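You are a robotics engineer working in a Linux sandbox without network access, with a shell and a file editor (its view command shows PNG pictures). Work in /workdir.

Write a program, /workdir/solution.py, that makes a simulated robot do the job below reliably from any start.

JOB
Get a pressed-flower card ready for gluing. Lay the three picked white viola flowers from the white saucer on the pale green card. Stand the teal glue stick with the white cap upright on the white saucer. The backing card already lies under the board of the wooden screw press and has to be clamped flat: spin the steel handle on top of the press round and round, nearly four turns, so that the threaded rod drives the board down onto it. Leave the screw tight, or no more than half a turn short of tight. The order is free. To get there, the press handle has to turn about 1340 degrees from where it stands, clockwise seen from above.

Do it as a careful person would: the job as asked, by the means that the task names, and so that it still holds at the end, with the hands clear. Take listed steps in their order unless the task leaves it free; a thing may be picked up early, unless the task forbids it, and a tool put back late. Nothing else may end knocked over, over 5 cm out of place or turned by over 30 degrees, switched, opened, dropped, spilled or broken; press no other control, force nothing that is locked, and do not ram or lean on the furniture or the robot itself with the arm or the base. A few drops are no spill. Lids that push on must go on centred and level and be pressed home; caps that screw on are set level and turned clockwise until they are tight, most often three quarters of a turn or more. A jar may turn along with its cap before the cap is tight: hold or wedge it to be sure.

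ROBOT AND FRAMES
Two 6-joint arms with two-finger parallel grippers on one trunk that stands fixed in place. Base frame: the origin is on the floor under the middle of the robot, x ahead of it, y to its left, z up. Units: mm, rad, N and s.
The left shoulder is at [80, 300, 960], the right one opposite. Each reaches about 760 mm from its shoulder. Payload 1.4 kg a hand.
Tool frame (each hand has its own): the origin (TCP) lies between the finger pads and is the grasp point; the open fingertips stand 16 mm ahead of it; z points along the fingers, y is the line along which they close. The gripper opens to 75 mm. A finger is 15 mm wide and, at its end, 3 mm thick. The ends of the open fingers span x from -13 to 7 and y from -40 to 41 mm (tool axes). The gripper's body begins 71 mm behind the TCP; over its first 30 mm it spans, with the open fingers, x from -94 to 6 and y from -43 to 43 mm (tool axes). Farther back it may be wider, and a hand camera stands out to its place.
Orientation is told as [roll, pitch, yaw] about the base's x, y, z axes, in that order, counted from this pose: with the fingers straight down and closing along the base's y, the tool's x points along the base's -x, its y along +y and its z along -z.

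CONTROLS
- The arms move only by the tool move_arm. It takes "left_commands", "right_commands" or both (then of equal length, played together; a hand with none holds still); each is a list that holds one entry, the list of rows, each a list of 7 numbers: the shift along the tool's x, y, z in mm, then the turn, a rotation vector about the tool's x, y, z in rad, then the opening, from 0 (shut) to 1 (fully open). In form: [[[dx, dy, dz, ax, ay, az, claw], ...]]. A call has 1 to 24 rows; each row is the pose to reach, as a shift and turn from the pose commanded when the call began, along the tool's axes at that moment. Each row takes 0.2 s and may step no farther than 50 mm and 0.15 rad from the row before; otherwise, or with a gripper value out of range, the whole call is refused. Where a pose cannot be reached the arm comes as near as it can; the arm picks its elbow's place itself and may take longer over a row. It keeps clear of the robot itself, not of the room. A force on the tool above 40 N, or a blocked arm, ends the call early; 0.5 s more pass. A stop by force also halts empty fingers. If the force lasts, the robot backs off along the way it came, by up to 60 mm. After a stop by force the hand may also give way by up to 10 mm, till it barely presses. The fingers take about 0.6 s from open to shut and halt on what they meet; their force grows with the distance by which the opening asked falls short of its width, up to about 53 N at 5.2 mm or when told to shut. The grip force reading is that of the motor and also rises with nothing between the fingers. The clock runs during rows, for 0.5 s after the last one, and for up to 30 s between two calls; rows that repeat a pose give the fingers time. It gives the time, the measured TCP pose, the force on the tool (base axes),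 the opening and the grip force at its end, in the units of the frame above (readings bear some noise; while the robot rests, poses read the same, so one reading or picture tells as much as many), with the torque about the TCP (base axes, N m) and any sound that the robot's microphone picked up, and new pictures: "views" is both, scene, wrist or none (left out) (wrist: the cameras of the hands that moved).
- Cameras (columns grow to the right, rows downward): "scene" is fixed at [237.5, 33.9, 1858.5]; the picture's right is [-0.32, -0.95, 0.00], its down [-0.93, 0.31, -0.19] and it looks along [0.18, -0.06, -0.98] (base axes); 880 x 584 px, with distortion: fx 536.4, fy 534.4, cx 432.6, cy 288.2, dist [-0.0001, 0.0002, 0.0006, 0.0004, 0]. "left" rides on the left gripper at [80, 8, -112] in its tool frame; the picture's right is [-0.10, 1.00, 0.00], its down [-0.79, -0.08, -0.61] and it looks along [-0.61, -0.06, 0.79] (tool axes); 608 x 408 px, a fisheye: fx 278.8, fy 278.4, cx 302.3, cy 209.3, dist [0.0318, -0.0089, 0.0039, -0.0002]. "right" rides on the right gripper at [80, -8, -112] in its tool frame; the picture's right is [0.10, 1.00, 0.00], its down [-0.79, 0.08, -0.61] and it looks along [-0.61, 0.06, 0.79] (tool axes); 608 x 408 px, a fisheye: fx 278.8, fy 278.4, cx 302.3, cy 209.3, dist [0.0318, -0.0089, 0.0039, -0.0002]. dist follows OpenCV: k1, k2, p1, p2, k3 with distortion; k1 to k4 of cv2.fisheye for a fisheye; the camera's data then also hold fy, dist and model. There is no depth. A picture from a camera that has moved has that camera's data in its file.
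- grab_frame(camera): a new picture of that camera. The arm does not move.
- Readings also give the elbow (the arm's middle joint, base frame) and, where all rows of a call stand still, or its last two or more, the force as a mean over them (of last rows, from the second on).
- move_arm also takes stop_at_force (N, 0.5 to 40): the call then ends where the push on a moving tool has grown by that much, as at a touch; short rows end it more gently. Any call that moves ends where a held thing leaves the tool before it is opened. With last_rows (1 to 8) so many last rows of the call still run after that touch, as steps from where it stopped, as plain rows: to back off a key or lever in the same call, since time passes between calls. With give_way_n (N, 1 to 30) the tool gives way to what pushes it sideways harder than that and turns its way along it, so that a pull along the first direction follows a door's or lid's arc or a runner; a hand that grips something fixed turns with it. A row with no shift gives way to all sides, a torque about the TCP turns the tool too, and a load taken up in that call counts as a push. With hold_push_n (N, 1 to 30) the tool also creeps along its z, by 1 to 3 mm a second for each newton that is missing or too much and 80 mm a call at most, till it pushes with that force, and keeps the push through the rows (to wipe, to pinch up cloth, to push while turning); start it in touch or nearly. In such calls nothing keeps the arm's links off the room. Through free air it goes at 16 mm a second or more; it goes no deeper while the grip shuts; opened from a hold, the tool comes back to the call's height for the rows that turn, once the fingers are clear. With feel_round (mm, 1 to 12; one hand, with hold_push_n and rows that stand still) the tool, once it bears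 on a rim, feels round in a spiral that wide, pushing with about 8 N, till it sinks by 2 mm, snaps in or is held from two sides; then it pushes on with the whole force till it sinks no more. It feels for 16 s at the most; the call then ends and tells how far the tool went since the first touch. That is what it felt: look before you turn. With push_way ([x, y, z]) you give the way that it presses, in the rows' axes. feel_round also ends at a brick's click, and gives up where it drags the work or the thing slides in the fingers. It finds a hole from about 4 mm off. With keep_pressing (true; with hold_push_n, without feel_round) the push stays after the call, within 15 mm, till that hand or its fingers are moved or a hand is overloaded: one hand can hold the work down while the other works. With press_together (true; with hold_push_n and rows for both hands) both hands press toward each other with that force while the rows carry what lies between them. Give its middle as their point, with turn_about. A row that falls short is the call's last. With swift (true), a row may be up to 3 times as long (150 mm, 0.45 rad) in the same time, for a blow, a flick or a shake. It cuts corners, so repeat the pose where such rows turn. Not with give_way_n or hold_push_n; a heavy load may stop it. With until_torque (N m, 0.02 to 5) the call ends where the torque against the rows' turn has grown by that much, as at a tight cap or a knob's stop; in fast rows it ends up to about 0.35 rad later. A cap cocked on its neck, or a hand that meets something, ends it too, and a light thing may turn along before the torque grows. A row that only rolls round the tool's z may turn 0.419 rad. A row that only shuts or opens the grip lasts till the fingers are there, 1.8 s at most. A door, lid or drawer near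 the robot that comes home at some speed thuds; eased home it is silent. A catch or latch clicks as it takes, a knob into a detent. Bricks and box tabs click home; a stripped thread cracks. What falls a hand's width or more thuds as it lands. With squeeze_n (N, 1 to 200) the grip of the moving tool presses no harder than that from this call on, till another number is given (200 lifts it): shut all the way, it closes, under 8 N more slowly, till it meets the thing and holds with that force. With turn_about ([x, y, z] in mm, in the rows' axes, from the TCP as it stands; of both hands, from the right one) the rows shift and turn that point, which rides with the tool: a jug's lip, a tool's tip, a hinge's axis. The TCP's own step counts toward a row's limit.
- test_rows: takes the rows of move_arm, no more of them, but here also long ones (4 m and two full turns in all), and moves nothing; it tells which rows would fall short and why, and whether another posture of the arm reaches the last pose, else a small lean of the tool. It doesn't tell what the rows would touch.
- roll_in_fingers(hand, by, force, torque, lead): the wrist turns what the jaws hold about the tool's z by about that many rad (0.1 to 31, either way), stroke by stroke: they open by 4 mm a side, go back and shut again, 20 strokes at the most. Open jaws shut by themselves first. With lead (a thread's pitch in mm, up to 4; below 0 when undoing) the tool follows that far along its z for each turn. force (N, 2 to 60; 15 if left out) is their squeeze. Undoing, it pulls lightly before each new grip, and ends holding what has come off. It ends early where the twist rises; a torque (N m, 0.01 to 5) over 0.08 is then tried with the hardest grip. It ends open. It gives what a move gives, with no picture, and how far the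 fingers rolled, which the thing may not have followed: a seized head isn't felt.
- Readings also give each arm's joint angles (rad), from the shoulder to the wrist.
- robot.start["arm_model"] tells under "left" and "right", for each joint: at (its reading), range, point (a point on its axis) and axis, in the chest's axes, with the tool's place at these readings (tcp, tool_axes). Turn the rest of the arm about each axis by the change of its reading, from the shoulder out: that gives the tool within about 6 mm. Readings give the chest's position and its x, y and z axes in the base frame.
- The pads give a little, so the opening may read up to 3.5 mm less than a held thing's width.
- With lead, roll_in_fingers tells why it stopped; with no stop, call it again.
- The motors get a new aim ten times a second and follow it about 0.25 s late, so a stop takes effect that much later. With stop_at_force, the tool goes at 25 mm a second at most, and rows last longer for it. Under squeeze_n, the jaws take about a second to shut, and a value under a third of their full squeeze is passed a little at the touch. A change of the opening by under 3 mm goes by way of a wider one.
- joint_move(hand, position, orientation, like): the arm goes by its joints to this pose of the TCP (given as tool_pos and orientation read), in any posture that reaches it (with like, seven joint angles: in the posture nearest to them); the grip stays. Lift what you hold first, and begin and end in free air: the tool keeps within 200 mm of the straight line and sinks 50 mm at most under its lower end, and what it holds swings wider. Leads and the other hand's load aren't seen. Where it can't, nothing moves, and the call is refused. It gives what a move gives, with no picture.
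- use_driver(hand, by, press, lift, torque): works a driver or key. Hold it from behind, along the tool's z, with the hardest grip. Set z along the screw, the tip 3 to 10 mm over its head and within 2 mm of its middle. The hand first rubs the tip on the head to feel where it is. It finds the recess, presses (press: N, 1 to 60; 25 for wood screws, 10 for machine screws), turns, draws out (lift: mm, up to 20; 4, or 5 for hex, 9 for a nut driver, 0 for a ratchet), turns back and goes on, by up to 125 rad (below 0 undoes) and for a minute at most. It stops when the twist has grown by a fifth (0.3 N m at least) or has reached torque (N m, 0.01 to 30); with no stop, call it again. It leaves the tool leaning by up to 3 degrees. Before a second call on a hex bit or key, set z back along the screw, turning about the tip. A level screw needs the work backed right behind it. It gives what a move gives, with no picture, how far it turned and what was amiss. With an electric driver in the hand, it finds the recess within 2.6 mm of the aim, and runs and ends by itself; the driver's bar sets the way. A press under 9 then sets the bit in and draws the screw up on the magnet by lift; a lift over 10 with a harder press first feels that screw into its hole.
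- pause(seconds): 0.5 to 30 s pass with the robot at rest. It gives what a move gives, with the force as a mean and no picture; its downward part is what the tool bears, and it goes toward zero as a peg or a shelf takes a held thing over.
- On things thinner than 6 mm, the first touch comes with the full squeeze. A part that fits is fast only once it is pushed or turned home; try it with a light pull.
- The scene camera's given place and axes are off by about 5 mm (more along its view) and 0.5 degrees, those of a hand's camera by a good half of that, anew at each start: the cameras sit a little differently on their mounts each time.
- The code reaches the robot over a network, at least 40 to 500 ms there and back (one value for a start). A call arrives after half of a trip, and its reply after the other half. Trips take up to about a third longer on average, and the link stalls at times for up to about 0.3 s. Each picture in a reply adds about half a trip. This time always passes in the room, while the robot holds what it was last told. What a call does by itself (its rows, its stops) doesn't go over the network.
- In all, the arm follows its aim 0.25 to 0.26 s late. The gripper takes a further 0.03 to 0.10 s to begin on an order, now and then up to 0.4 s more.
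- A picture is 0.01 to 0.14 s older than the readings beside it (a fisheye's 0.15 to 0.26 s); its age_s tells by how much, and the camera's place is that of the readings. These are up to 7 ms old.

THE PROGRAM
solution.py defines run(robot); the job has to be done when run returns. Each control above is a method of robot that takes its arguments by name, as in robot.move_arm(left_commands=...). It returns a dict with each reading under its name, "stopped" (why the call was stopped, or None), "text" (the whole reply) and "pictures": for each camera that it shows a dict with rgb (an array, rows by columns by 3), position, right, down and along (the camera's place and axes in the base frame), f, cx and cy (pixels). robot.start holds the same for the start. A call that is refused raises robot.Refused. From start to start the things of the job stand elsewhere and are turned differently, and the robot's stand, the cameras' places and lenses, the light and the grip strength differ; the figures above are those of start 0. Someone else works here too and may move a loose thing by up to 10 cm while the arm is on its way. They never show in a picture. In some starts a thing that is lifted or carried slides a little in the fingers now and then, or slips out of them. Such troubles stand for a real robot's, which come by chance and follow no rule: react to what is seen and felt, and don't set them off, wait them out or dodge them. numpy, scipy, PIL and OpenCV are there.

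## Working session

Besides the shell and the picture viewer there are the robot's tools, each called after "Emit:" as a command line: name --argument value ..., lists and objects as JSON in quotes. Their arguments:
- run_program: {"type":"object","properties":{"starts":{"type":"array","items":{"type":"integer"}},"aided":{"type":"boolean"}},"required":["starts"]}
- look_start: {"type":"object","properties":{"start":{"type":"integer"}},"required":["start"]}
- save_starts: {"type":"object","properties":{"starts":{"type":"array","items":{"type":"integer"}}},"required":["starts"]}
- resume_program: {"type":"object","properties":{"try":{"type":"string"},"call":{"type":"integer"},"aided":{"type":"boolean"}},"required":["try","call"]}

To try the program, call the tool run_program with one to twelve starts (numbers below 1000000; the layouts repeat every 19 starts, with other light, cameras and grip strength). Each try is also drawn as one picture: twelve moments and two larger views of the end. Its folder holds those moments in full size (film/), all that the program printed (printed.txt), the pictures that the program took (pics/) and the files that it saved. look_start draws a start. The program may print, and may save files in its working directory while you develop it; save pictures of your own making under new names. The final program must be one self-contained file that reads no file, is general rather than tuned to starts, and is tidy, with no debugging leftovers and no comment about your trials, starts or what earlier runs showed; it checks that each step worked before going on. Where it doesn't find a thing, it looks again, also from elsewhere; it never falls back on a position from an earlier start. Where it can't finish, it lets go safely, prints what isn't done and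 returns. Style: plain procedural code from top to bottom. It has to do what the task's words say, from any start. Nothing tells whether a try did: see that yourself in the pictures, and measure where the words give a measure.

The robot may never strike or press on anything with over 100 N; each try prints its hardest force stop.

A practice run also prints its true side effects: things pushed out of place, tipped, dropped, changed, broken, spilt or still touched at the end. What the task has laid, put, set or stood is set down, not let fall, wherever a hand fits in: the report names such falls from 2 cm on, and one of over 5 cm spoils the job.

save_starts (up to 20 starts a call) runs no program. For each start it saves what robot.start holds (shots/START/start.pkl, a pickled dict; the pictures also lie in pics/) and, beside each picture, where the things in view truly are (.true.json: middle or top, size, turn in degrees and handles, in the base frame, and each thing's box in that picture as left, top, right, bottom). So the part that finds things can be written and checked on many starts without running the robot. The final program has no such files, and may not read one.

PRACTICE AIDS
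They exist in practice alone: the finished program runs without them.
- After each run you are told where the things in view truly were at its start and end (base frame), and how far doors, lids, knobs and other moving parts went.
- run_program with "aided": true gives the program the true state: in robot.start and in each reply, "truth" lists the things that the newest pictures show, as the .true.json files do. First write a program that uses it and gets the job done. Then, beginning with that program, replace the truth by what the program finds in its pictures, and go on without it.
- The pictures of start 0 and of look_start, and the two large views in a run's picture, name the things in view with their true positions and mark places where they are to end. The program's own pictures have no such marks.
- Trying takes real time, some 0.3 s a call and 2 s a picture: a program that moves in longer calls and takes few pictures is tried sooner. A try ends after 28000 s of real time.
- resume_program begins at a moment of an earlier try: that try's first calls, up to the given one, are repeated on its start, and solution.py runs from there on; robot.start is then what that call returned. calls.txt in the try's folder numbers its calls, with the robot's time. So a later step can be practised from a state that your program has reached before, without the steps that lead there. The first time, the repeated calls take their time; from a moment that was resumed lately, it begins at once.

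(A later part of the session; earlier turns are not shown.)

```bash
cd /workdir/runs/008_start1 && ls; cat printed.txt; grep -v 'true \|PIC' trace.txt | awk '$1>90 && $1<300' | cut -c1-220 | grep -v 'find_stick None' | head -230
```

```text
calls.txt
film
film.png
pics
printed.txt
solution.py
trace.txt
0.0 True True
  90.5     send l cmd [477.7   7.7 902.2] off [  0.1   1.8 -20.7] tips [481.1   7.2 864.4] F [-6.1  3.6 -1. ] w 75.1
  90.5 find_card {'pose': [510.512, -16.098, 0.803], 'error': [0.211, -0.033, -0.018], 'share': 1.0, 'extent': 1.0} 
  90.5 find_flowers [[495.5, -50.2, 764.5]] 
  92.0     send l cmd [477.7   7.7 928.8] off [ -0.4   2.2 -25.8] tips [480.5   7.6 885.9] F [-9.3  7.5 -3.4] w 75.1
  94.3     send l cmd [405.4 187.7 902.5] off [ -1.4   0.5 -29. ] tips [406.  187.6 856. ] F [ 4.2 -1.7  0.4] w 75.1
  94.3 find_saucer {'pose': [425.6, 183.2], 'error': [-2.898, -0.006, -0.011], 'share': 1.0, 'extent': 0.97} 
  94.3 find_stick {'foot': [371.3, 49.6, 760.5], 'axis': [0.0, 0.0, 1.0], 'match': 0.94} 
  94.3 find_flowers [[411.7, 203.6, 770.0], [415.4, 161.1, 770.0]] 
  94.3 plan_flower {'worth': 12.28, 'flower': [411.7, 203.6, 770.0], 'local': [36.0, -16.0], 'take': 'h-55 l0.60', 'lay': 'h-32 l0.60'} tips [406.5 187.1 854.8] w 75.1
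  94.3 plan_flower {'worth': 12.57, 'flower': [415.4, 161.1, 770.0], 'local': [36.0, -16.0], 'take': 'h-111 l0.60', 'lay': 'h-32 l0.60'} tips [406.5 187.1 854.8] w 75.1
  98.3     send l cmd [405.4 187.7 902.5] off [ -1.5   0.7 -29. ] tips [406.4 187.3 854.8] F [ 3.7 -1.7 -0.5] w 47.9
  99.5     send l cmd [405.4 187.7 938.7] off [ -2.5   1.6 -32.1] tips [405.4 188.2 887.9] F [-4.2 -0.7 -2.8] w 46.6
 103.6     send l cmd [418.4 168.8 816.7] off [  2.1  -0.1 -22. ] tips [417.7 161.1 778. ] F [-2.1  0.3  1.8] w 46.6
 103.6 find_saucer {'pose': [427.1, 180.1], 'error': [-1.947, 0.033, 0.021], 'share': 0.94, 'extent': 0.69} 
 103.6 find_stick {'foot': [376.2, 43.7, 760.5], 'axis': [0.0, 0.0, 1.0], 'match': 0.83} 
 103.6 find_flowers [[412.8, 200.3, 770.0], [417.8, 158.2, 770.0]] 
 105.1     send l cmd [420.8 165.8 798.7] off [  1.    0.3 -15.9] tips [418.9 158.5 767. ] F [3.2 0.9 4.8] w 46.6
 106.0     send l cmd [420.  165.5 806.3] off [  1.6   0.7 -23.2] tips [418.7 158.6 767.3] F [ 4.4 -0.6  1.4] w 46.6
 106.9     send l cmd [419.3 165.2 813.6] off [  0.4   1.4 -29.7] tips [416.7 159.  768.2] F [ 4.6 -0.2 -2. ] w 46.6
 107.8     send l cmd [420.2 164.5 820.3] off [ -1.5   2.1 -31.9] tips [415.6 159.  772.7] F [ 1.4  0.1 -1. ] w 46.6
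 108.7     send l cmd [422.1 163.7 823.1] off [ -4.    2.3 -33.1] tips [415.  158.4 774.3] F [ 1.2  0.1 -2.8] w 46.6
 109.6     send l cmd [424.5 163.5 824.6] off [ -3.2   2.6 -31.5] tips [418.2 158.5 777.4] F [-2.3  0.  -2.1] w 46.6
 110.5     send l cmd [424.5 163.5 822.4] off [ -2.7   2.5 -29.5] tips [418.8 158.4 777.2] F [-1.3 -0.2  0.1] w 46.6
 111.4     send l cmd [424.5 163.5 820.2] off [ -2.6   2.  -27.5] tips [418.9 157.9 777. ] F [-2.2 -0.2  0.4] w 46.6
 112.3     send l cmd [424.5 163.5 818. ] off [ -1.5   1.7 -25.4] tips [420.  157.6 776.9] F [-0.8  0.7 -0.6] w 46.6
 113.2     send l cmd [424.5 163.5 815.8] off [  0.1   2.2 -23.4] tips [421.7 158.1 776.6] F [-2.1  0.8  0.8] w 46.6
 114.1     send l cmd [424.5 163.5 822.6] off [ -1.9   1.5 -29.5] tips [419.6 157.4 777.4] F [-0.9 -0.2 -2.3] w 46.6
 114.1 touch_down True tips [419.6 157.4 777.4] w 46.6 goal [417.8 158.2 769. ]
 118.0     send l cmd [424.5 163.5 822.6] off [ -0.1   1.9 -28.5] tips [421.5 157.8 778.4] F [ 2.6 -0.1 -1.2] w 0.0
 118.0 take_flower False tips [421.5 157.8 778.4] w 0.0
 119.5     send l cmd [424.5 163.5 822.6] off [ -1.1   1.9 -28.7] tips [420.4 157.8 778.1] F [-2.2  0.1 -0.9] w 42.8
 121.0     send l cmd [424.5 163.5 847.6] off [ -3.6   2.8 -33.8] tips [417.7 158.7 798.1] F [ 2.1 -0.7 -2.4] w 42.8
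 122.5     send l cmd [424.5 163.5 940.5] off [ -2.6   3.7 -34.1] tips [418.8 159.6 890.7] F [-0.2 -0.7 -2.5] w 42.8
 125.8     send l cmd [477.2   7.2 902.5] off [ -0.3   2.2 -22. ] tips [480.2   7.1 863. ] F [-6.2  4.  -0.9] w 42.8
 127.3     send l cmd [477.2   7.2 902.5] off [  0.3   1.8 -22.5] tips [480.7   6.7 862.5] F [-4.5  3.3  0. ] w 74.8
 127.3 find_card {'pose': [510.243, -16.114, 0.803], 'error': [0.689, -0.038, -0.013], 'share': 1.0, 'extent': 0.99} 
 127.3 find_flowers [[495.5, -49.2, 764.5]] 
 128.8     send l cmd [477.2   7.2 931. ] off [  0.1   1.9 -24.9] tips [480.5   6.8 888.6] F [-5.8  4.3 -2.3] w 74.8
 131.1     send l cmd [404.8 187.4 902.8] off [ -1.9  -0.6 -29.5] tips [404.9 186.2 855.5] F [ 3.  -1.5  0.3] w 74.8
 131.1 find_saucer {'pose': [425.5, 182.8], 'error': [-2.865, -0.006, -0.01], 'share': 1.0, 'extent': 0.97} 
 131.1 find_stick {'foot': [371.6, 48.9, 760.5], 'axis': [0.0, 0.0, 1.0], 'match': 0.94} 
 131.1 find_flowers [[411.7, 203.2, 770.0], [415.4, 160.7, 770.0]] 
 131.1 plan_flower {'worth': 12.28, 'flower': [411.7, 203.2, 770.0], 'local': [36.0, -16.0], 'take': 'h-55 l0.60', 'lay': 'h-32 l0.60'} tips [405.4 185.6 854.6] w 74.8
 131.1 plan_flower {'worth': 12.6, 'flower': [415.4, 160.7, 770.0], 'local': [36.0, -16.0], 'take': 'h-101 l0.60', 'lay': 'h-32 l0.60'} tips [405.4 185.6 854.6] w 74.8
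 134.4     send l cmd [404.8 187.4 902.8] off [ -1.9  -0.4 -29.5] tips [405.4 185.8 854.6] F [ 2.3 -0.5  0. ] w 47.9
 135.5     send l cmd [404.8 187.4 939.2] off [ -3.5   0.4 -32.1] tips [403.7 186.6 888.4] F [ 3.2 -1.2 -2.3] w 47.9
 139.4     send l cmd [417.1 168.8 816.6] off [  1.6  -0.6 -22.4] tips [417.3 160.2 777.5] F [-3.5  0.5  2. ] w 47.9
 139.4 find_saucer {'pose': [427.6, 180.3], 'error': [-1.576, 0.027, 0.025], 'share': 0.92, 'extent': 0.69} 
 139.4 find_stick {'foot': [376.2, 42.1, 760.5], 'axis': [0.0, 0.0, 1.0], 'match': 0.83} 
 139.4 find_flowers [[413.3, 200.2, 770.0], [418.2, 158.3, 770.0]] 
 140.9     send l cmd [419.8 166.4 799.4] off [  1.   -0.2 -16.8] tips [419.2 158.2 767.2] F [-0.2  1.9  6.8] w 47.9
 141.8     send l cmd [418.9 166.5 807.7] off [  2.1   0.  -24.5] tips [419.5 158.5 767.8] F [ 3.7 -0.8  0.5] w 47.9
 142.7     send l cmd [417.8 166.3 815.5] off [ -0.3   0.7 -31.6] tips [415.8 159.  768.5] F [ 3.4 -0.3 -1.7] w 47.9
 143.6     send l cmd [419.7 165.7 822.8] off [ -5.3   2.  -33.4] tips [412.6 159.7 774. ] F [-0.3 -0.4 -3.6] w 47.9
 144.5     send l cmd [424.5 164.5 825.3] off [ -3.    1.9 -30.5] tips [419.8 158.4 779.4] F [-3.7  0.8 -1.3] w 47.9
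 145.4     send l cmd [424.5 164.5 823.1] off [ -2.3   1.4 -27.4] tips [420.5 157.9 780.3] F [-3.6  0.4  1. ] w 47.9
 146.3     send l cmd [424.5 164.5 820.9] off [ -1.5   1.2 -25.6] tips [421.4 157.7 779.9] F [-1.1 -0.2  1.3] w 47.9
 147.2     send l cmd [424.5 164.5 818.7] off [  0.6   1.  -23.6] tips [423.6 157.5 779.7] F [-2.  -0.5  1.7] w 47.9
 148.1     send l cmd [424.5 164.5 816.5] off [  1.1   0.7 -23.1] tips [424.1 157.2 778. ] F [-0.1  0.   1.5] w 47.9
 149.0     send l cmd [424.5 164.5 814.3] off [  1.8   1.2 -22.1] tips [424.8 157.7 776.8] F [-0.1 -0.7  1.1] w 47.9
 149.9     send l cmd [424.5 164.5 812.1] off [  1.9   1.2 -22.3] tips [425.  157.7 774.4] F [-0.7 -0.8  2.1] w 47.9
 150.8     send l cmd [424.5 164.5 809.9] off [  2.3   0.5 -22.6] tips [425.3 157.  771.9] F [ 0.3 -0.2  2.3] w 47.9
 151.7     send l cmd [424.5 164.5 807.7] off [  2.2   0.9 -21.9] tips [425.2 157.4 770.4] F [ 0.7 -0.3  1.7] w 47.9
 152.6     send l cmd [424.5 164.5 805.5] off [  1.9   0.6 -22.4] tips [424.9 157.1 767.7] F [ 0.5 -0.9  1.9] w 47.9
 153.5     send l cmd [424.5 164.5 803.3] off [  1.9   0.5 -20.4] tips [424.9 157.  767.5] F [0.7 0.2 3.7] w 47.9
 154.4     send l cmd [424.5 164.5 801.1] off [  1.9   0.5 -18.2] tips [424.9 157.  767.5] F [1.2 0.  3.4] w 47.9
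 155.3     send l cmd [424.5 164.5 803.5] off [  1.9   0.5 -20.5] tips [424.9 157.  767.6] F [ 1.1 -0.6  3.3] w 47.9
 155.3 touch_down True tips [424.9 157.  767.6] w 47.9 goal [418.2 158.3 770. ]
 158.3     send l cmd [424.5 164.5 803.5] off [  3.   -0.4 -20.4] tips [426.1 155.9 767.8] F [ 1.9 -0.3  2.4] w 29.6
 158.3 take_flower True tips [426.1 155.9 767.8] w 29.6
 159.8     send l cmd [424.5 164.5 835.7] off [ -4.7   1.3 -33.4] tips [418.1 157.7 787. ] F [-0.1 -0.7 -4. ] w 29.6
 160.7     send l cmd [431.3 163.  840. ] off [ -3.2   0.8 -29.1] tips [426.5 155.7 795.6] F [-4.8  0.2  0.3] w 29.6
 164.0     send l cmd [539.8   3.  809.3] off [  0.9   1.6 -21.2] tips [547.8   0.1 772.9] F [-6.9  4.6  0.2] w 29.6
 164.0 carry True tips [547.8   0.1 772.9] w 29.6
 164.0 find_card {'pose': [510.568, -12.421, 0.812], 'error': [0.136, -0.051, -0.008], 'share': 0.95, 'extent': 0.84} 
 164.0 find_flowers [[497.8, -48.9, 764.5], [572.5, -13.8, 764.5]] 
 165.5     send l cmd [540.    7.  792.7] off [  4.9  -3.2 -13. ] tips [552.2  -0.8 764.6] F [-0.5 -0.2  2.3] w 29.6
 166.4     send l cmd [535.6  10.  797.5] off [  8.1  -5.2 -17.3] tips [551.1   0.1 765.2] F [ 5.6 -4.   0. ] w 29.6
 167.3     send l cmd [532.   12.1 801.9] off [  5.8  -3.8 -21.6] tips [545.1   3.7 765.2] F [ 6.7 -3.3 -0.1] w 29.6
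 168.2     send l cmd [533.6  11.3 806.2] off [  2.8  -2.2 -25.8] tips [543.6   4.5 765.2] F [-0.7  0.6 -0.1] w 29.6
 169.1     send l cmd [536.4   9.7 810.5] off [ -2.9   1.3 -30.1] tips [540.4   6.6 765.1] F [-5.1  1.9 -0.3] w 29.6
 170.0     send l cmd [542.    6.4 815. ] off [ -0.4  -1.  -21.3] tips [548.7   0.9 778.5] F [-6.2  4.5  0. ] w 29.6
 170.9     send l cmd [542.    6.4 812.8] off [ -0.6   0.2 -20.7] tips [548.5   2.1 776.8] F [-4.9  2.9  1.1] w 29.6
 171.8     send l cmd [542.    6.4 810.6] off [ -1.1   0.4 -20.5] tips [547.9   2.4 774.8] F [-3.7  2.4  1.6] w 29.6
 172.7     send l cmd [542.    6.4 808.4] off [ -1.4   0.4 -20.1] tips [547.6   2.4 773. ] F [-2.   1.3  1.4] w 29.6
 173.6     send l cmd [542.    6.4 806.2] off [ -1.    0.5 -19.5] tips [548.    2.5 771.4] F [-2.5  1.7  2.1] w 29.6
 174.5     send l cmd [542.    6.4 804. ] off [ -0.9  -0.8 -18. ] tips [548.2   1.1 770.7] F [-2.1  2.1  2.9] w 29.6
 175.4     send l cmd [542.    6.4 801.8] off [ -0.2  -0.3 -18.8] tips [548.8   1.6 767.7] F [-0.8  0.8  1.8] w 29.6
 176.3     send l cmd [542.    6.4 799.6] off [  0.3  -0.4 -19.6] tips [549.3   1.6 764.7] F [-2.4  1.8  1.6] w 29.6
 177.2     send l cmd [542.    6.4 797.4] off [  1.   -0.9 -17.1] tips [550.1   1.  765.1] F [-0.5  0.2  2.2] w 29.6
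 178.1     send l cmd [542.    6.4 795.2] off [  2.4  -1.7 -15.4] tips [551.6   0.2 764.6] F [-0.9  0.4  2.1] w 29.6
 179.0     send l cmd [542.    6.4 793. ] off [  3.8  -2.8 -13.5] tips [553.1  -1.  764.4] F [-3.9  1.9  3.1] w 29.6
 179.9     send l cmd [542.    6.4 790.8] off [  5.1  -3.7 -11.3] tips [554.4  -1.9 764.4] F [-4.3  3.6  3.8] w 29.6
 180.8     send l cmd [542.    6.4 793.2] off [  5.2  -3.7 -13.4] tips [554.6  -2.  764.8] F [-2.7  1.8  2.7] w 29.6
 180.8 touch_down True tips [554.6  -2.  764.8] w 29.6 goal [547.    2.7 763.3]
 180.8 lay_flower None tips [554.6  -2.  764.8] w 29.6
 182.3     send l cmd [542.    6.4 793.2] off [  5.7  -4.8 -12.9] tips [555.1  -3.1 765.3] F [-1.9  2.6  2.9] w 42.8
 183.8     send l cmd [542.    6.4 818.2] off [ -3.2   1.1 -36.8] tips [545.6   3.1 766. ] F [-1.3  0.6 -2.3] w 42.8
 185.7     send l cmd [542.    6.4 943.2] off [ -1.9   0.7 -38.1] tips [546.9   2.8 889.6] F [-1.2  0.3 -2.6] w 42.8
 187.2     send l cmd [477.2  10.7 902.2] off [  1.1  -0.2 -20.8] tips [481.6   8.  864.3] F [-1.1  1.2  1.3] w 42.8
 188.7     send l cmd [477.2  10.7 902.2] off [ -0.9   1.2 -22.4] tips [479.5   9.6 862.7] F [-4.5  4.  -1.1] w 74.8
 188.7 find_card {'pose': [510.309, -12.485, 0.808], 'error': [0.327, -0.03, -0.018], 'share': 1.0, 'extent': 1.0} 
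 188.7 find_flowers [[494.9, -47.7, 764.5], [552.264, -0.966, 764.5]] 
 190.2     send l cmd [477.2  10.7 930.5] off [ -0.2   0.8 -24.5] tips [480.1   9.2 888.9] F [-8.6  6.2 -2.7] w 74.8
 192.6     send l cmd [405.3 187.6 902.5] off [ -1.9   0.1 -30.1] tips [405.4 187.1 854.9] F [ 3.6 -1.8 -0.4] w 74.8
 192.6 find_saucer {'pose': [426.5, 182.6], 'error': [-2.762, -0.006, -0.009], 'share': 1.0, 'extent': 0.97} 
 192.6 find_stick {'foot': [371.0, 49.2, 760.5], 'axis': [0.0, 0.0, 1.0], 'match': 0.94} 
 192.6 find_flowers [[412.1, 202.6, 770.0]] 
 192.6 plan_flower {'worth': 12.53, 'flower': [412.1, 202.6, 770.0], 'local': [0.0, 16.0], 'take': 'h-55 l0.30', 'lay': 'h-74 l0.30'} tips [405.9 186.6 853.8] w 74.8
 195.9     send l cmd [405.3 187.6 902.5] off [ -2.   -0.1 -30.1] tips [405.8 186.3 853.8] F [ 0.8 -0.3 -0.5] w 46.6
 197.0     send l cmd [405.3 187.6 939.6] off [ -2.6   0.6 -33.3] tips [405.2 187.  887.7] F [-1.1 -0.9 -2.4] w 46.6
 199.5     send l cmd [410.  205.7 818.3] off [  1.5  -1.1 -22.5] tips [413.8 201.5 777.5] F [-1.9 -1.1  2.3] w 46.6
 199.5 find_saucer {'pose': [425.8, 182.2], 'error': [-1.133, 0.002, 0.004], 'share': 0.99, 'extent': 0.63} 
 199.5 find_stick {'foot': [370.9, 55.8, 760.5], 'axis': [0.0, 0.0, 1.0], 'match': 0.9} 
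 199.5 find_flowers [[411.5, 202.1, 770.0]] 
 201.0     send l cmd [409.3 205.2 800.3] off [  1.1  -0.2 -17.8] tips [412.7 202.  765.8] F [ 0.3 -0.4  6.9] w 46.6
 201.9     send l cmd [408.3 205.4 809.5] off [  1.8  -0.6 -26.4] tips [412.4 201.8 766.4] F [ 2.9 -1.6 -0.1] w 46.6
 202.8     send l cmd [407.6 205.7 818.2] off [ -0.1   0.  -29.7] tips [409.6 202.7 771.8] F [ 0.6 -1.5 -1. ] w 46.6
 203.7     send l cmd [409.2 205.2 822.4] off [ -5.    1.1 -33.1] tips [406.2 203.3 772.5] F [ 0.5 -0.4 -4.6] w 46.6
 204.6     send l cmd [413.7 204.1 825.8] off [ -3.5   1.3 -31.1] tips [412.3 202.4 778. ] F [-0.8  0.1 -1.3] w 46.6
 205.5     send l cmd [413.7 204.1 823.6] off [ -3.4   1.4 -28.9] tips [412.4 202.5 778. ] F [-2.1 -1.3 -0.1] w 46.6
 206.4     send l cmd [413.7 204.1 821.4] off [ -3.2   1.2 -27. ] tips [412.6 202.3 777.7] F [-2.1  0.2  1.6] w 46.6
 207.3     send l cmd [413.7 204.1 819.2] off [ -2.1   1.  -24.6] tips [413.8 202.1 777.9] F [-2.3 -0.9  1. ] w 46.6
 208.2     send l cmd [413.7 204.1 817. ] off [  0.    0.4 -23. ] tips [416.  201.4 777.3] F [-2.  -1.   1.2] w 46.6
 209.1     send l cmd [413.7 204.1 814.8] off [  0.6   0.5 -23. ] tips [416.6 201.5 775.1] F [ 0.7 -0.4  1.1] w 46.6
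 210.0     send l cmd [413.7 204.1 812.6] off [  1.1   0.2 -23.2] tips [417.1 201.2 772.7] F [2.  0.1 1.7] w 46.6
 210.9     send l cmd [413.7 204.1 810.4] off [  1.6   0.2 -22.7] tips [417.6 201.2 771. ] F [-2.3  1.4  2.1] w 46.6
 211.8     send l cmd [413.7 204.1 808.2] off [  1.6  -0.  -22.3] tips [417.6 201.  769.2] F [-0.2 -1.3  1.2] w 46.6
 212.7     send l cmd [413.7 204.1 806. ] off [  2.    0.5 -22.3] tips [418.  201.5 767. ] F [-2.3 -0.4  2.2] w 46.6
 213.6     send l cmd [413.7 204.1 803.8] off [  1.8   0.7 -21. ] tips [417.8 201.7 766.1] F [-2.1  0.1  3.7] w 46.6
 214.5     send l cmd [413.7 204.1 801.6] off [  1.8   0.7 -18.9] tips [417.8 201.7 766. ] F [ 0.2 -0.4  4.5] w 46.6
 215.4     send l cmd [413.7 204.1 799.4] off [  1.8   0.7 -16.8] tips [417.8 201.7 765.9] F [-0.1 -0.8  6. ] w 46.6
 216.3     send l cmd [413.7 204.1 801.8] off [  1.9   0.7 -19.1] tips [417.9 201.7 766. ] F [ 0.3 -0.2  5.3] w 46.6
 216.3 touch_down True tips [417.9 201.7 766. ] w 46.6 goal [411.5 202.1 769.6]
 218.8     send l cmd [413.7 204.1 801.8] off [  2.8  -0.3 -19.3] tips [418.9 200.6 765.8] F [-1.6  0.5  3.3] w 28.6
 218.8 take_flower True tips [418.9 200.6 765.8] w 28.6
 220.3     send l cmd [413.7 204.1 836. ] off [ -4.5   1.  -33.3] tips [411.2 202.  786. ] F [ 0.5 -0.2 -2. ] w 28.6
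 221.2     send l cmd [420.2 203.  841.1] off [ -2.8   0.6 -30.1] tips [419.5 200.5 794.3] F [-3.5  0.8 -1.7] w 28.6
 224.9     send l cmd [497.7   2.2 810.7] off [  1.3   1.2 -22.4] tips [500.2  -0.3 771.6] F [-10.6   8.   -0.5] w 28.6
 224.9 carry True tips [500.2  -0.3 771.6] w 28.6
 224.9 find_card {'pose': [510.326, -13.989, 0.808], 'error': [-0.766, 0.004, 0.007], 'share': 0.97, 'extent': 0.79} 
 224.9 find_stick {'foot': [387.4, 47.2, 760.5], 'axis': [0.0, 0.0, 1.0], 'match': 0.85} 
 224.9 find_flowers [[504.8, -8.0, 764.5], [557.4, -9.4, 764.5], [498.9, -57.9, 764.5]] 
 226.4     send l cmd [497.8   0.7 792.7] off [  1.8   1.7 -13.2] tips [500.8  -1.3 762.8] F [-1.2  2.1  3.4] w 28.6
 227.4     send l cmd [496.1  -0.7 797.9] off [  3.2   2.8 -18.2] tips [500.5  -1.6 763. ] F [-5.6  5.3  2.7] w 28.6
 228.3     send l cmd [494.6  -1.8 803. ] off [  5.    3.9 -22.6] tips [500.8  -1.6 763.7] F [ 8.8 -4.   1.2] w 28.6
 229.2     send l cmd [492.9  -2.9 807.5] off [  4.2   4.  -26.9] tips [498.3  -2.6 763.9] F [ 7.5 -2.8  1. ] w 28.6
 230.2     send l cmd [493.3  -3.3 811.8] off [  3.7   4.5 -31.1] tips [498.2  -2.4 764. ] F [ 0.3  0.5 -1.3] w 28.6
 231.1     send l cmd [493.8  -3.7 816. ] off [ -0.1   4.8 -32.9] tips [494.7  -2.4 766.4] F [ 3.3 -0.9 -2. ] w 28.6
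 231.9     send l cmd [493.8  -3.7 813.8] off [  0.    4.8 -30.9] tips [494.8  -2.4 766.2] F [ 0.6  0.2 -1.7] w 28.6
 232.8     send l cmd [493.8  -3.7 811.6] off [  0.    4.7 -28.8] tips [494.8  -2.5 766.1] F [ 3.1 -1.9 -0.7] w 28.6
 233.8     send l cmd [493.8  -3.7 809.4] off [  1.1   4.1 -26.8] tips [496.   -3.2 765.9] F [ 2.8 -1.1  0.2] w 28.6
 234.7     send l cmd [493.8  -3.7 807.2] off [  1.6   3.8 -24.7] tips [496.5  -3.5 765.8] F [ 2.6 -0.9  0.8] w 28.6
 235.6     send l cmd [493.8  -3.7 814. ] off [  0.1   4.5 -31.2] tips [494.9  -2.7 766.1] F [-0.2  0.3 -0.9] w 28.6
 235.6 touch_down True tips [494.9  -2.7 766.1] w 28.6 goal [498.8  -2.9 762. ]
 235.6 lay_flower None tips [494.9  -2.7 766.1] w 28.6
 237.1     send l cmd [493.8  -3.7 814. ] off [  0.5   4.  -31.3] tips [495.3  -3.3 766. ] F [ 4.7 -2.2 -1.2] w 42.8
 238.7     send l cmd [493.8  -3.7 839. ] off [ -1.9   4.9 -33.1] tips [492.8  -2.3 789.2] F [-9.5  6.8 -0.4] w 42.8
 240.3 TEXT ["left hand out of reach, approached as far as the arm can: row 5 (row 5: the arm can't take that pose from this posture; short by 11.0 mm and 0.0 rad)"]
 240.3     send l cmd [493.8  -3.7 940.9] off [  0.3   3.3 -30.4] tips [495.5  -4.2 893.9] F [-0.5  1.4  0.9] w 42.8
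 242.5     send l cmd [477.    9.3 901.7] off [ -3.7   3.6 -45.3] tips [476.2  10.8 839.7] F [ 5.7 -3.6  0.2] w 42.8
 244.0     send l cmd [477.    9.3 901.7] off [ -3.8   3.8 -45.3] tips [476.1  11.  839.6] F [ 1.3 -0.2 -0.4] w 74.8
 244.0 find_card {'pose': [508.262, -14.207, 0.809], 'error': [-0.813, -0.007, 0.003], 'share': 1.0, 'extent': 0.94} 
 244.0 find_flowers [[497.211, 3.185, 764.5], [497.4, -54.5, 764.5], [555.5, -6.8, 764.5]] 
 245.7     send l cmd [477.    9.3 953.1] off [ -2.5   4.  -45. ] tips [477.5  11.2 891.4] F [ 5.7 -3.2 -0.3] w 74.8
 248.0     send l cmd [403.5 189.4 902. ] off [ -2.6   0.7 -40.9] tips [403.  189.5 844.1] F [ 3.5 -1.9  0.4] w 74.8
 248.0 find_saucer {'pose': [425.5, 184.2], 'error': [-3.206, -0.006, -0.013], 'share': 1.0, 'extent': 0.93} 
 248.0 find_stick {'foot': [370.6, 50.2, 760.5], 'axis': [0.0, 0.0, 1.0], 'match': 0.93} 
 248.0 find_flowers [[482.028, 2.203, 764.5]] 
 249.4     send l cmd [403.5 189.4 951. ] off [ -5.2   1.8 -44.4] tips [400.6 190.5 887.5] F [-0.9 -0.3 -2.7] w 74.8
 251.3     send l cmd [352.4  64.9 904.1] off [ -6.    5.2 -37.3] tips [348.1  68.7 847.7] F [-2.2  3.3  0.3] w 74.8
 251.3 find_stick {'foot': [378.9, 39.1, 760.5], 'axis': [0.0, 0.0, 1.0], 'match': 0.95} 
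 251.3 find_flowers [[492.8, -8.0, 764.5]] 
 251.3 plan_stick ['h-39 l0.15', 'h-18 l0.15'] tips [348.1  68.7 847.7] w 74.8
 253.8     send l cmd [352.4  64.9 904.1] off [ -4.2   4.1 -36.8] tips [349.9  67.6 848.2] F [-1.8  2.4 -0.4] w 61.5
 254.9     send l cmd [352.4  64.9 946.9] off [ -3.8   4.4 -44.7] tips [350.2  68.1 883.1] F [ 0.4 -0.4 -3.4] w 61.5
 256.2     send l cmd [378.8  39.3 898.3] off [ -3.3   5.  -35.2] tips [376.6  43.4 843.9] F [-0.3  1.6  0.5] w 61.5
 256.2 find_stick {'foot': [379.3, 43.0, 760.5], 'axis': [0.0, 0.0, 1.0], 'match': 0.82} 
 256.2 find_flowers [[493.5, -5.9, 764.5], [494.4, -63.0, 764.5]] 
 258.2     send l cmd [379.1  43.1 823.8] off [ -0.5   0.3 -30. ] tips [379.9  42.4 774.6] F [ 0.6 -0.3  5.3] w 61.9
 259.4     send l cmd [379.4  43.  842.4] off [ -5.8   5.1 -45.8] tips [374.5  47.4 777.4] F [ 2.3 -3.2 -3.5] w 61.5
 260.4     send l cmd [384.3  38.6 858.7] off [ -4.7   4.9 -45.3] tips [380.5  42.8 794.2] F [-0.9  0.6 -2.1] w 61.5
 264.6     send l cmd [384.3  38.6 858.7] off [ -3.2   3.6 -42.4] tips [382.1  41.4 797.1] F [ 1.4 -1.5 -0.8] w 22.8
 264.6 take_stick True tips [382.1  41.4 797.1] w 22.8
 266.1     send l cmd [384.3  38.6 897.7] off [ -4.9   4.1 -47.1] tips [380.3  42.  831.4] F [ 2.4 -2.8 -2.5] w 22.8
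 268.8     send l cmd [425.3 184.3 849.3] off [ -2.8  -6.9 -34.9] tips [423.9 176.5 795.2] F [ 5.  -4.4  2.5] w 22.8
 268.8 carry True tips [423.9 176.5 795.2] w 22.8
 268.8 find_saucer {'pose': [453.6, 255.4], 'error': [-0.999, -0.013, -0.002], 'share': 0.98, 'extent': 0.67} 
 268.8 find_stick {'foot': [423.0, 176.1, 760.5], 'axis': [0.0, 0.0, 1.0], 'match': 0.93} 
 268.8 find_flowers [[485.215, 0.536, 764.5], [486.5, -58.0, 764.5]] 
 271.0     send l cmd [451.7 251.1 849.3] off [ -3.7  -2.9 -35.2] tips [449.4 247.4 797.1] F [-6.5 -0.6  0.8] w 22.8
 271.9     send l cmd [456.3 257.6 849.5] off [ -4.2  -3.7 -35.4] tips [453.4 253.1 797.1] F [-8.9 -2.1  2.2] w 22.8
 273.0     send l cmd [453.4 255.5 835.1] off [ -0.4  -2.1 -22.1] tips [454.4 252.6 796.1] F [ 3.9 -1.6  9.7] w 23.1
 273.9     send l cmd [453.7 257.6 846.1] off [ -0.4  -4.1 -32.6] tips [454.7 252.7 796.6] F [ 3.6 -1.9  2.3] w 22.8
 274.8     send l cmd [453.8 259.6 856.8] off [ -3.3  -3.1 -42.4] tips [451.7 255.7 797.4] F [ 2.8 -0.9 -1.6] w 22.8
 275.7     send l cmd [456.4 259.  866.7] off [ -8.   -1.7 -46.9] tips [449.4 256.5 802.8] F [ 0.6 -1.3 -2. ] w 22.8
 276.6     send l cmd [461.  257.8 872. ] off [ -7.   -1.4 -44.4] tips [455.1 255.7 810.6] F [-2.  -0.3 -2.6] w 22.8
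 277.5     send l cmd [461.  257.8 869.8] off [ -7.   -1.5 -42.2] tips [455.1 255.6 810.6] F [-0.3 -0.7 -0.7] w 22.8
 278.4     send l cmd [461.  257.8 867.6] off [ -7.   -1.6 -40.1] tips [455.1 255.5 810.5] F [ 0.3 -0.2 -0.4] w 22.8
 279.3     send l cmd [461.  257.8 865.4] off [ -5.9  -1.4 -38. ] tips [456.3 255.6 810.4] F [ 0.5 -0.7  0.9] w 22.8
 280.2     send l cmd [461.  257.8 863.2] off [ -4.6  -1.4 -36.2] tips [457.6 255.6 810. ] F [-0.7 -0.9  1. ] w 22.8
 281.2     send l cmd [461.  257.8 870. ] off [ -4.8  -1.9 -42.8] tips [457.4 255.1 810.2] F [-5.9  0.9 -0.8] w 22.8
 281.2 touch_down True tips [457.4 255.1 810.2] w 22.8 goal [454.8 255.  802.1]
 281.2 set_stick None tips [457.4 255.1 810.2] w 22.8
 282.7     send l cmd [461.  257.8 870. ] off [ -4.2  -0.7 -42.6] tips [458.1 256.4 810.4] F [-0.6 -0.4 -1.6] w 61.9
 284.2     send l cmd [461.  257.8 895. ] off [ -5.7  -0.2 -46.4] tips [456.4 257.  831.6] F [-0.8  0.4 -1.4] w 61.9
 285.5     send l cmd [461.  257.8 954.4] off [ -5.    0.1 -45.9] tips [457.1 257.3 891.5] F [ 0.2 -0.1 -3.1] w 61.9
 287.1     send l cmd [430.3 258.  901.9] off [ -3.1   0.9 -42. ] tips [429.2 258.5 843. ] F [ 4.  -0.5 -0.8] w 61.9
 288.6     send l cmd [430.3 258.  901.9] off [ -4.    1.3 -42.3] tips [428.4 259.  842.7] F [ 2.1 -0.1 -0.7] w 74.8
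 288.6 find_saucer {'pose': [473.5, 334.9], 'error': [-2.288, -0.015, -0.01], 'share': 0.95, 'extent': 0.63} 
 288.6 find_stick {'foot': [453.8, 251.5, 760.5], 'axis': [0.0, 0.0, 1.0], 'match': 0.97} 
 288.6 find_flowers [[476.974, 2.133, 764.5]] 
 288.6 plan_stick ['h-7 l0.15', 'h5 l0.15'] tips [428.5 258.9 841.4] w 74.8
 291.4     send l cmd [430.3 258.  901.9] off [ -4.    1.5 -42.1] tips [428.5 259.1 841.6] F [ 0.2 -0.4 -0.9] w 61.5
 292.5     send l cmd [430.3 258.  951.2] off [ -5.2   1.7 -45.1] tips [427.2 259.3 887.9] F [-1.6 -0.6 -2.5] w 61.5
 293.8     send l cmd [453.6 251.5 897.3] off [ -2.6   3.6 -33.9] tips [452.6 254.9 845.2] F [0.  0.6 1. ] w 61.5
 293.8 find_saucer {'pose': [474.7, 335.1], 'error': [-1.132, -0.014, -0.014], 'share': 0.95, 'extent': 0.72} 
 293.8 find_stick {'foot': [452.7, 252.4, 760.5], 'axis': [0.0, 0.0, 1.0], 'match': 0.9} 
 293.8 find_flowers [[476.211, 2.164, 764.5]] 
 296.0     send l cmd [452.5 252.4 821.7] off [  0.8   2.6 -29.4] tips [454.9 254.8 775.2] F [0.4 0.1 5.5] w 61.5
 297.1     send l cmd [451.6 250.2 839.9] off [ -5.4   4.8 -45.8] tips [447.4 254.8 777. ] F [ 2.3  0.4 -3.1] w 61.5
 298.2     send l cmd [457.1 248.  856.5] off [ -5.7   4.5 -46.2] tips [452.6 252.3 793.2] F [-1.2  1.2 -2.4] w 61.5
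 299.1     send l cmd [458.2 247.9 859.4] off [ -5.8   4.5 -46.1] tips [453.6 252.2 796.2] F [ 0.3  0.2 -4.6] w 61.5
```

```bash
cd /workdir/runs/008_start1 && grep -v 'true \|PIC' trace.txt | awk '$1>55 && $1<91' | cut -c1-200 | grep -v 'find_stick None' | head -60; cat ../../shots/1/pics/*scene.true.json | head -c 3000; ls ../../shots/1/pics
```

```text
  55.7     send l cmd [467.8  15.  901.7] off [ -4.    1.9 -31.9] tips [468.   14.  853.1] F [-1.4 -0.1 -1.4] w 74.5
  55.7 find_card {'pose': [511.045, -15.618, 0.809], 'error': [-0.135, 0.028, 0.031], 'share': 1.0, 'extent': 0.97} 
  55.7 find_flowers [[506.2, -61.5, 764.5]] 
  57.2     send l cmd [467.8  15.  939.6] off [ -2.7   1.7 -35.5] tips [469.3  13.8 887.3] F [-1.  -0.2 -1.8] w 74.5
  59.6     send l cmd [400.4 190.7 902.4] off [ -1.2  -1.5 -29.8] tips [401.2 188.5 855.2] F [ 2.4 -2.4 -0.6] w 74.5
  59.6 find_saucer {'pose': [425.4, 183.2], 'error': [-3.074, -0.006, -0.014], 'share': 1.0, 'extent': 0.95} 
  59.6 find_stick {'foot': [370.9, 49.1, 760.5], 'axis': [0.0, 0.0, 1.0], 'match': 0.95} 
  59.6 find_flowers [[411.6, 203.5, 770.0], [415.3, 161.1, 770.0]] 
  59.6 plan_flower {'worth': 12.27, 'flower': [411.6, 203.5, 770.0], 'local': [36.0, -16.0], 'take': 'h-55 l0.60', 'lay': 'h-32 l0.60'} tips [401.1 189.  853.6] w 74.5
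  59.6 plan_flower {'worth': 12.6, 'flower': [415.3, 161.1, 770.0], 'local': [36.0, -16.0], 'take': 'h-101 l0.60', 'lay': 'h-32 l0.60'} tips [401.1 189.  853.6] w 74.5
  62.9     send l cmd [400.4 190.7 902.4] off [ -1.2  -1.3 -29.8] tips [401.  189.2 853.6] F [ 3.  -1.6 -0.3] w 46.6
  64.0     send l cmd [400.4 190.7 939.8] off [ -2.5  -0.6 -32.8] tips [399.7 189.9 888. ] F [ 2.2 -2.7  0. ] w 46.6
  67.9     send l cmd [416.9 169.1 816.8] off [  1.9  -0.  -21.7] tips [417.3 161.1 778.2] F [-0.6 -0.5  2.6] w 46.6
  67.9 find_saucer {'pose': [427.7, 180.4], 'error': [-1.601, 0.028, 0.025], 'share': 0.93, 'extent': 0.7} 
  67.9 find_stick {'foot': [376.4, 44.4, 760.5], 'axis': [0.0, 0.0, 1.0], 'match': 0.83} 
  67.9 find_flowers [[413.4, 200.6, 770.0], [418.3, 158.5, 770.0]] 
  69.4     send l cmd [419.9 166.5 799.4] off [  1.8   0.4 -16.7] tips [420.1 158.8 767.4] F [ 1.3 -0.1  4.2] w 46.6
  70.3     send l cmd [418.3 166.3 807.6] off [  2.6  -0.3 -24.5] tips [419.4 157.9 767.8] F [3.8 0.3 0.6] w 46.6
  71.2     send l cmd [417.4 166.8 815.5] off [  0.7   0.3 -29.7] tips [416.5 159.  770.5] F [ 4.2 -0.3 -2.9] w 46.6
  72.1     send l cmd [419.  166.3 821. ] off [ -3.9   1.4 -32.1] tips [413.3 159.6 773.6] F [-0.6 -0.2 -1.2] w 46.6
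  73.0     send l cmd [423.2 165.4 824. ] off [ -2.3   0.7 -30.7] tips [419.2 158.  778. ] F [-0.1  0.2 -1.3] w 46.6
  73.9     send l cmd [423.2 165.4 821.8] off [ -2.3   1.  -28.5] tips [419.2 158.3 778. ] F [-1.9 -0.2 -0.8] w 46.6
  74.8     send l cmd [423.2 165.4 819.6] off [ -1.9   1.  -26.3] tips [419.7 158.3 778. ] F [-1.3  0.2  0.4] w 46.6
  75.7     send l cmd [423.2 165.4 817.4] off [ -1.    1.1 -24.4] tips [420.6 158.4 777.7] F [-1.7 -0.8  1.2] w 46.6
  76.6     send l cmd [423.2 165.4 815.2] off [  0.3   0.3 -22.3] tips [422.  157.6 777.6] F [-0.8 -0.2  2.3] w 46.6
  77.5     send l cmd [423.2 165.4 822. ] off [ -1.3   0.6 -28.7] tips [420.3 157.9 778. ] F [ 0.3  0.9 -1.5] w 46.6
  77.5 touch_down True tips [420.3 157.9 778. ] w 46.6 goal [418.3 158.5 770. ]
  81.4     send l cmd [423.2 165.4 822. ] off [ -2.1   1.4 -28.1] tips [419.4 158.7 778.6] F [-0.7  0.4 -0.8] w 0.0
  81.4 take_flower False tips [419.4 158.7 778.6] w 0.0
  83.1     send l cmd [423.2 165.4 822. ] off [ -2.1   1.2 -28.1] tips [419.4 158.5 778.6] F [ 0.9  0.2 -0.2] w 42.8
  84.6     send l cmd [423.2 165.4 847. ] off [ -4.3   1.1 -32.8] tips [417.1 158.4 798.9] F [ 0.6  0.6 -2.9] w 42.8
  86.1     send l cmd [423.2 165.4 939.1] off [ -3.1   1.6 -32.6] tips [418.4 158.9 891.2] F [-0.5 -0.2 -2.3] w 42.8
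  89.0     send l cmd [477.7   7.7 902.2] off [ -0.1   2.  -21.4] tips [480.9   7.4 863.7] F [-6.2  4.6 -1.2] w 42.8
  90.5     send l cmd [477.7   7.7 902.2] off [  0.1   1.8 -20.7] tips [481.1   7.2 864.4] F [-6.1  3.6 -1. ] w 75.1
  90.5 find_card {'pose': [510.512, -16.098, 0.803], 'error': [0.211, -0.033, -0.018], 'share': 1.0, 'extent': 1.0} 
  90.5 find_flowers [[495.5, -50.2, 764.5]] 
{"time_s": 0.0, "things": [{"name": "picked viola flower", "centre": [407.0, 202.0, 769.0], "size": [31.0, 29.0, 6.0], "yaw": 135.0, "tilt": 0, "foot_top_z": [766.0, 772.0], "box": [318, 350, 336, 366]}, {"name": "green mount board", "top": [512.0, -14.0, 761.0], "size": [120.0, 80.0], "yaw": -132.0}, {"name": "picked viola flower", "centre": [414.0, 159.0, 769.0], "size": [31.0, 29.0, 6.0], "yaw": 135.0, "tilt": 0, "foot_top_z": [766.0, 772.0], "box": [340, 343, 356, 360]}, {"name": "picked viola flower", "centre": [449.0, 194.0, 769.0], "size": [31.0, 29.0, 6.0], "yaw": 135.0, "tilt": 0, "foot_top_z": [766.0, 772.0], "box": [320, 328, 337, 343]}, {"name": "glue stick", "centre": [382.0, 42.0, 802.0], "size": [24.0, 24.0, 84.0], "yaw": 135.0, "tilt": 0, "foot_top_z": [760.0, 843.0], "box": [405, 357, 417, 365]}, {"name": "saucer", "centre": [424.0, 184.0, 770.0], "size": [150.0, 148.0, 20.0], "yaw": 135.0, "tilt": 0, "foot_top_z": [760.0, 780.0], "box": [294, 308, 373, 386]}, {"name": "press handle", "centre": [683.0, -103.0, 981.0], "handles": [[645.0, -65.0, 1038.0]], "moves": "turns", "axis": [0.0, 0.0, -1.0], "pivot": [693.0, -113.0, 1010.0], "now": 1080.0, "shut_open": [0.0, 2520.0], "box": [443, 108, 504, 181]}, {"name": "charcoal pencil", "centre": [414.0, 440.0, 847.0], "size": [162.0, 7.0, 7.0], "yaw": 57.0, "tilt": 83, "foot_top_z": [767.0, 928.0]}, {"name": "pencil with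 a brown lead", "centre": [440.0, 425.0, 834.0], "size": [134.0, 7.0, 7.0], "yaw": -121.0, "tilt": 82, "foot_top_z": [767.0, 901.0]}, {"name": "eight-b graphite pencil", "centre": [422.0, 434.0, 842.0], "size": [152.0, 8.0, 8.0], "yaw": -95.0, "tilt": 84, "foot_top_z": [766.0, 918.0]}, {"name": "pencil with a grey lead", "centre": [453.0, 424.0, 833.0], "size": [134.0, 7.0, 7.0], "yaw": -87.0, "tilt": 81, "foot_top_z": [766.0, 900.0]}, {"name": "four-b graphite pencil", "centre": [408.0, 453.0, 844.0], "size": [157.0, 7.0, 7.0], "yaw": -159.0, "tilt": 79, "foot_top_z": [766.0, 922.0]}, {"name": "pencil with a slate grey lead", "centre": [416.0, 453.0, 844.0], "size": [158.0, 8.0, 8.0], "yaw": -122.0, "tilt": 77, "foot_top_z": [766.0, 922.0]}, {"name": "ebony graphite pencil", "centre": [405.0, 461.0, 850.0], "size": [166.0, 8.0, 8.0], "yaw": -171.0, "tilt": 84, "foot_top_z": [766.0, 933.0], "box": [152, 374, 160, 380]}, {"name": "pencil with a yellow lead", "centre": [432.0, 447.0, 821.0], "size": [144.0, 7.0, 7.0], "yaw": -99.0, "tilt": 48, "foot_top_z": [765.0, 876.0]}, {"name": "two-b graphite pencil", "centre": [405.0, 469.0, 847.0], "size": [162.0, 7.0, 7.0], "yaw": 1.0, "tilt": 83, "foot_top_z": [766.0, 928.0], "box": [146, 377, 160, 383]}]}000_left.json
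000_left.png
000_left.true.json
000_right.json
000_right.png
000_right.true.json
000_scene.json
000_scene.png
000_scene.true.json
```

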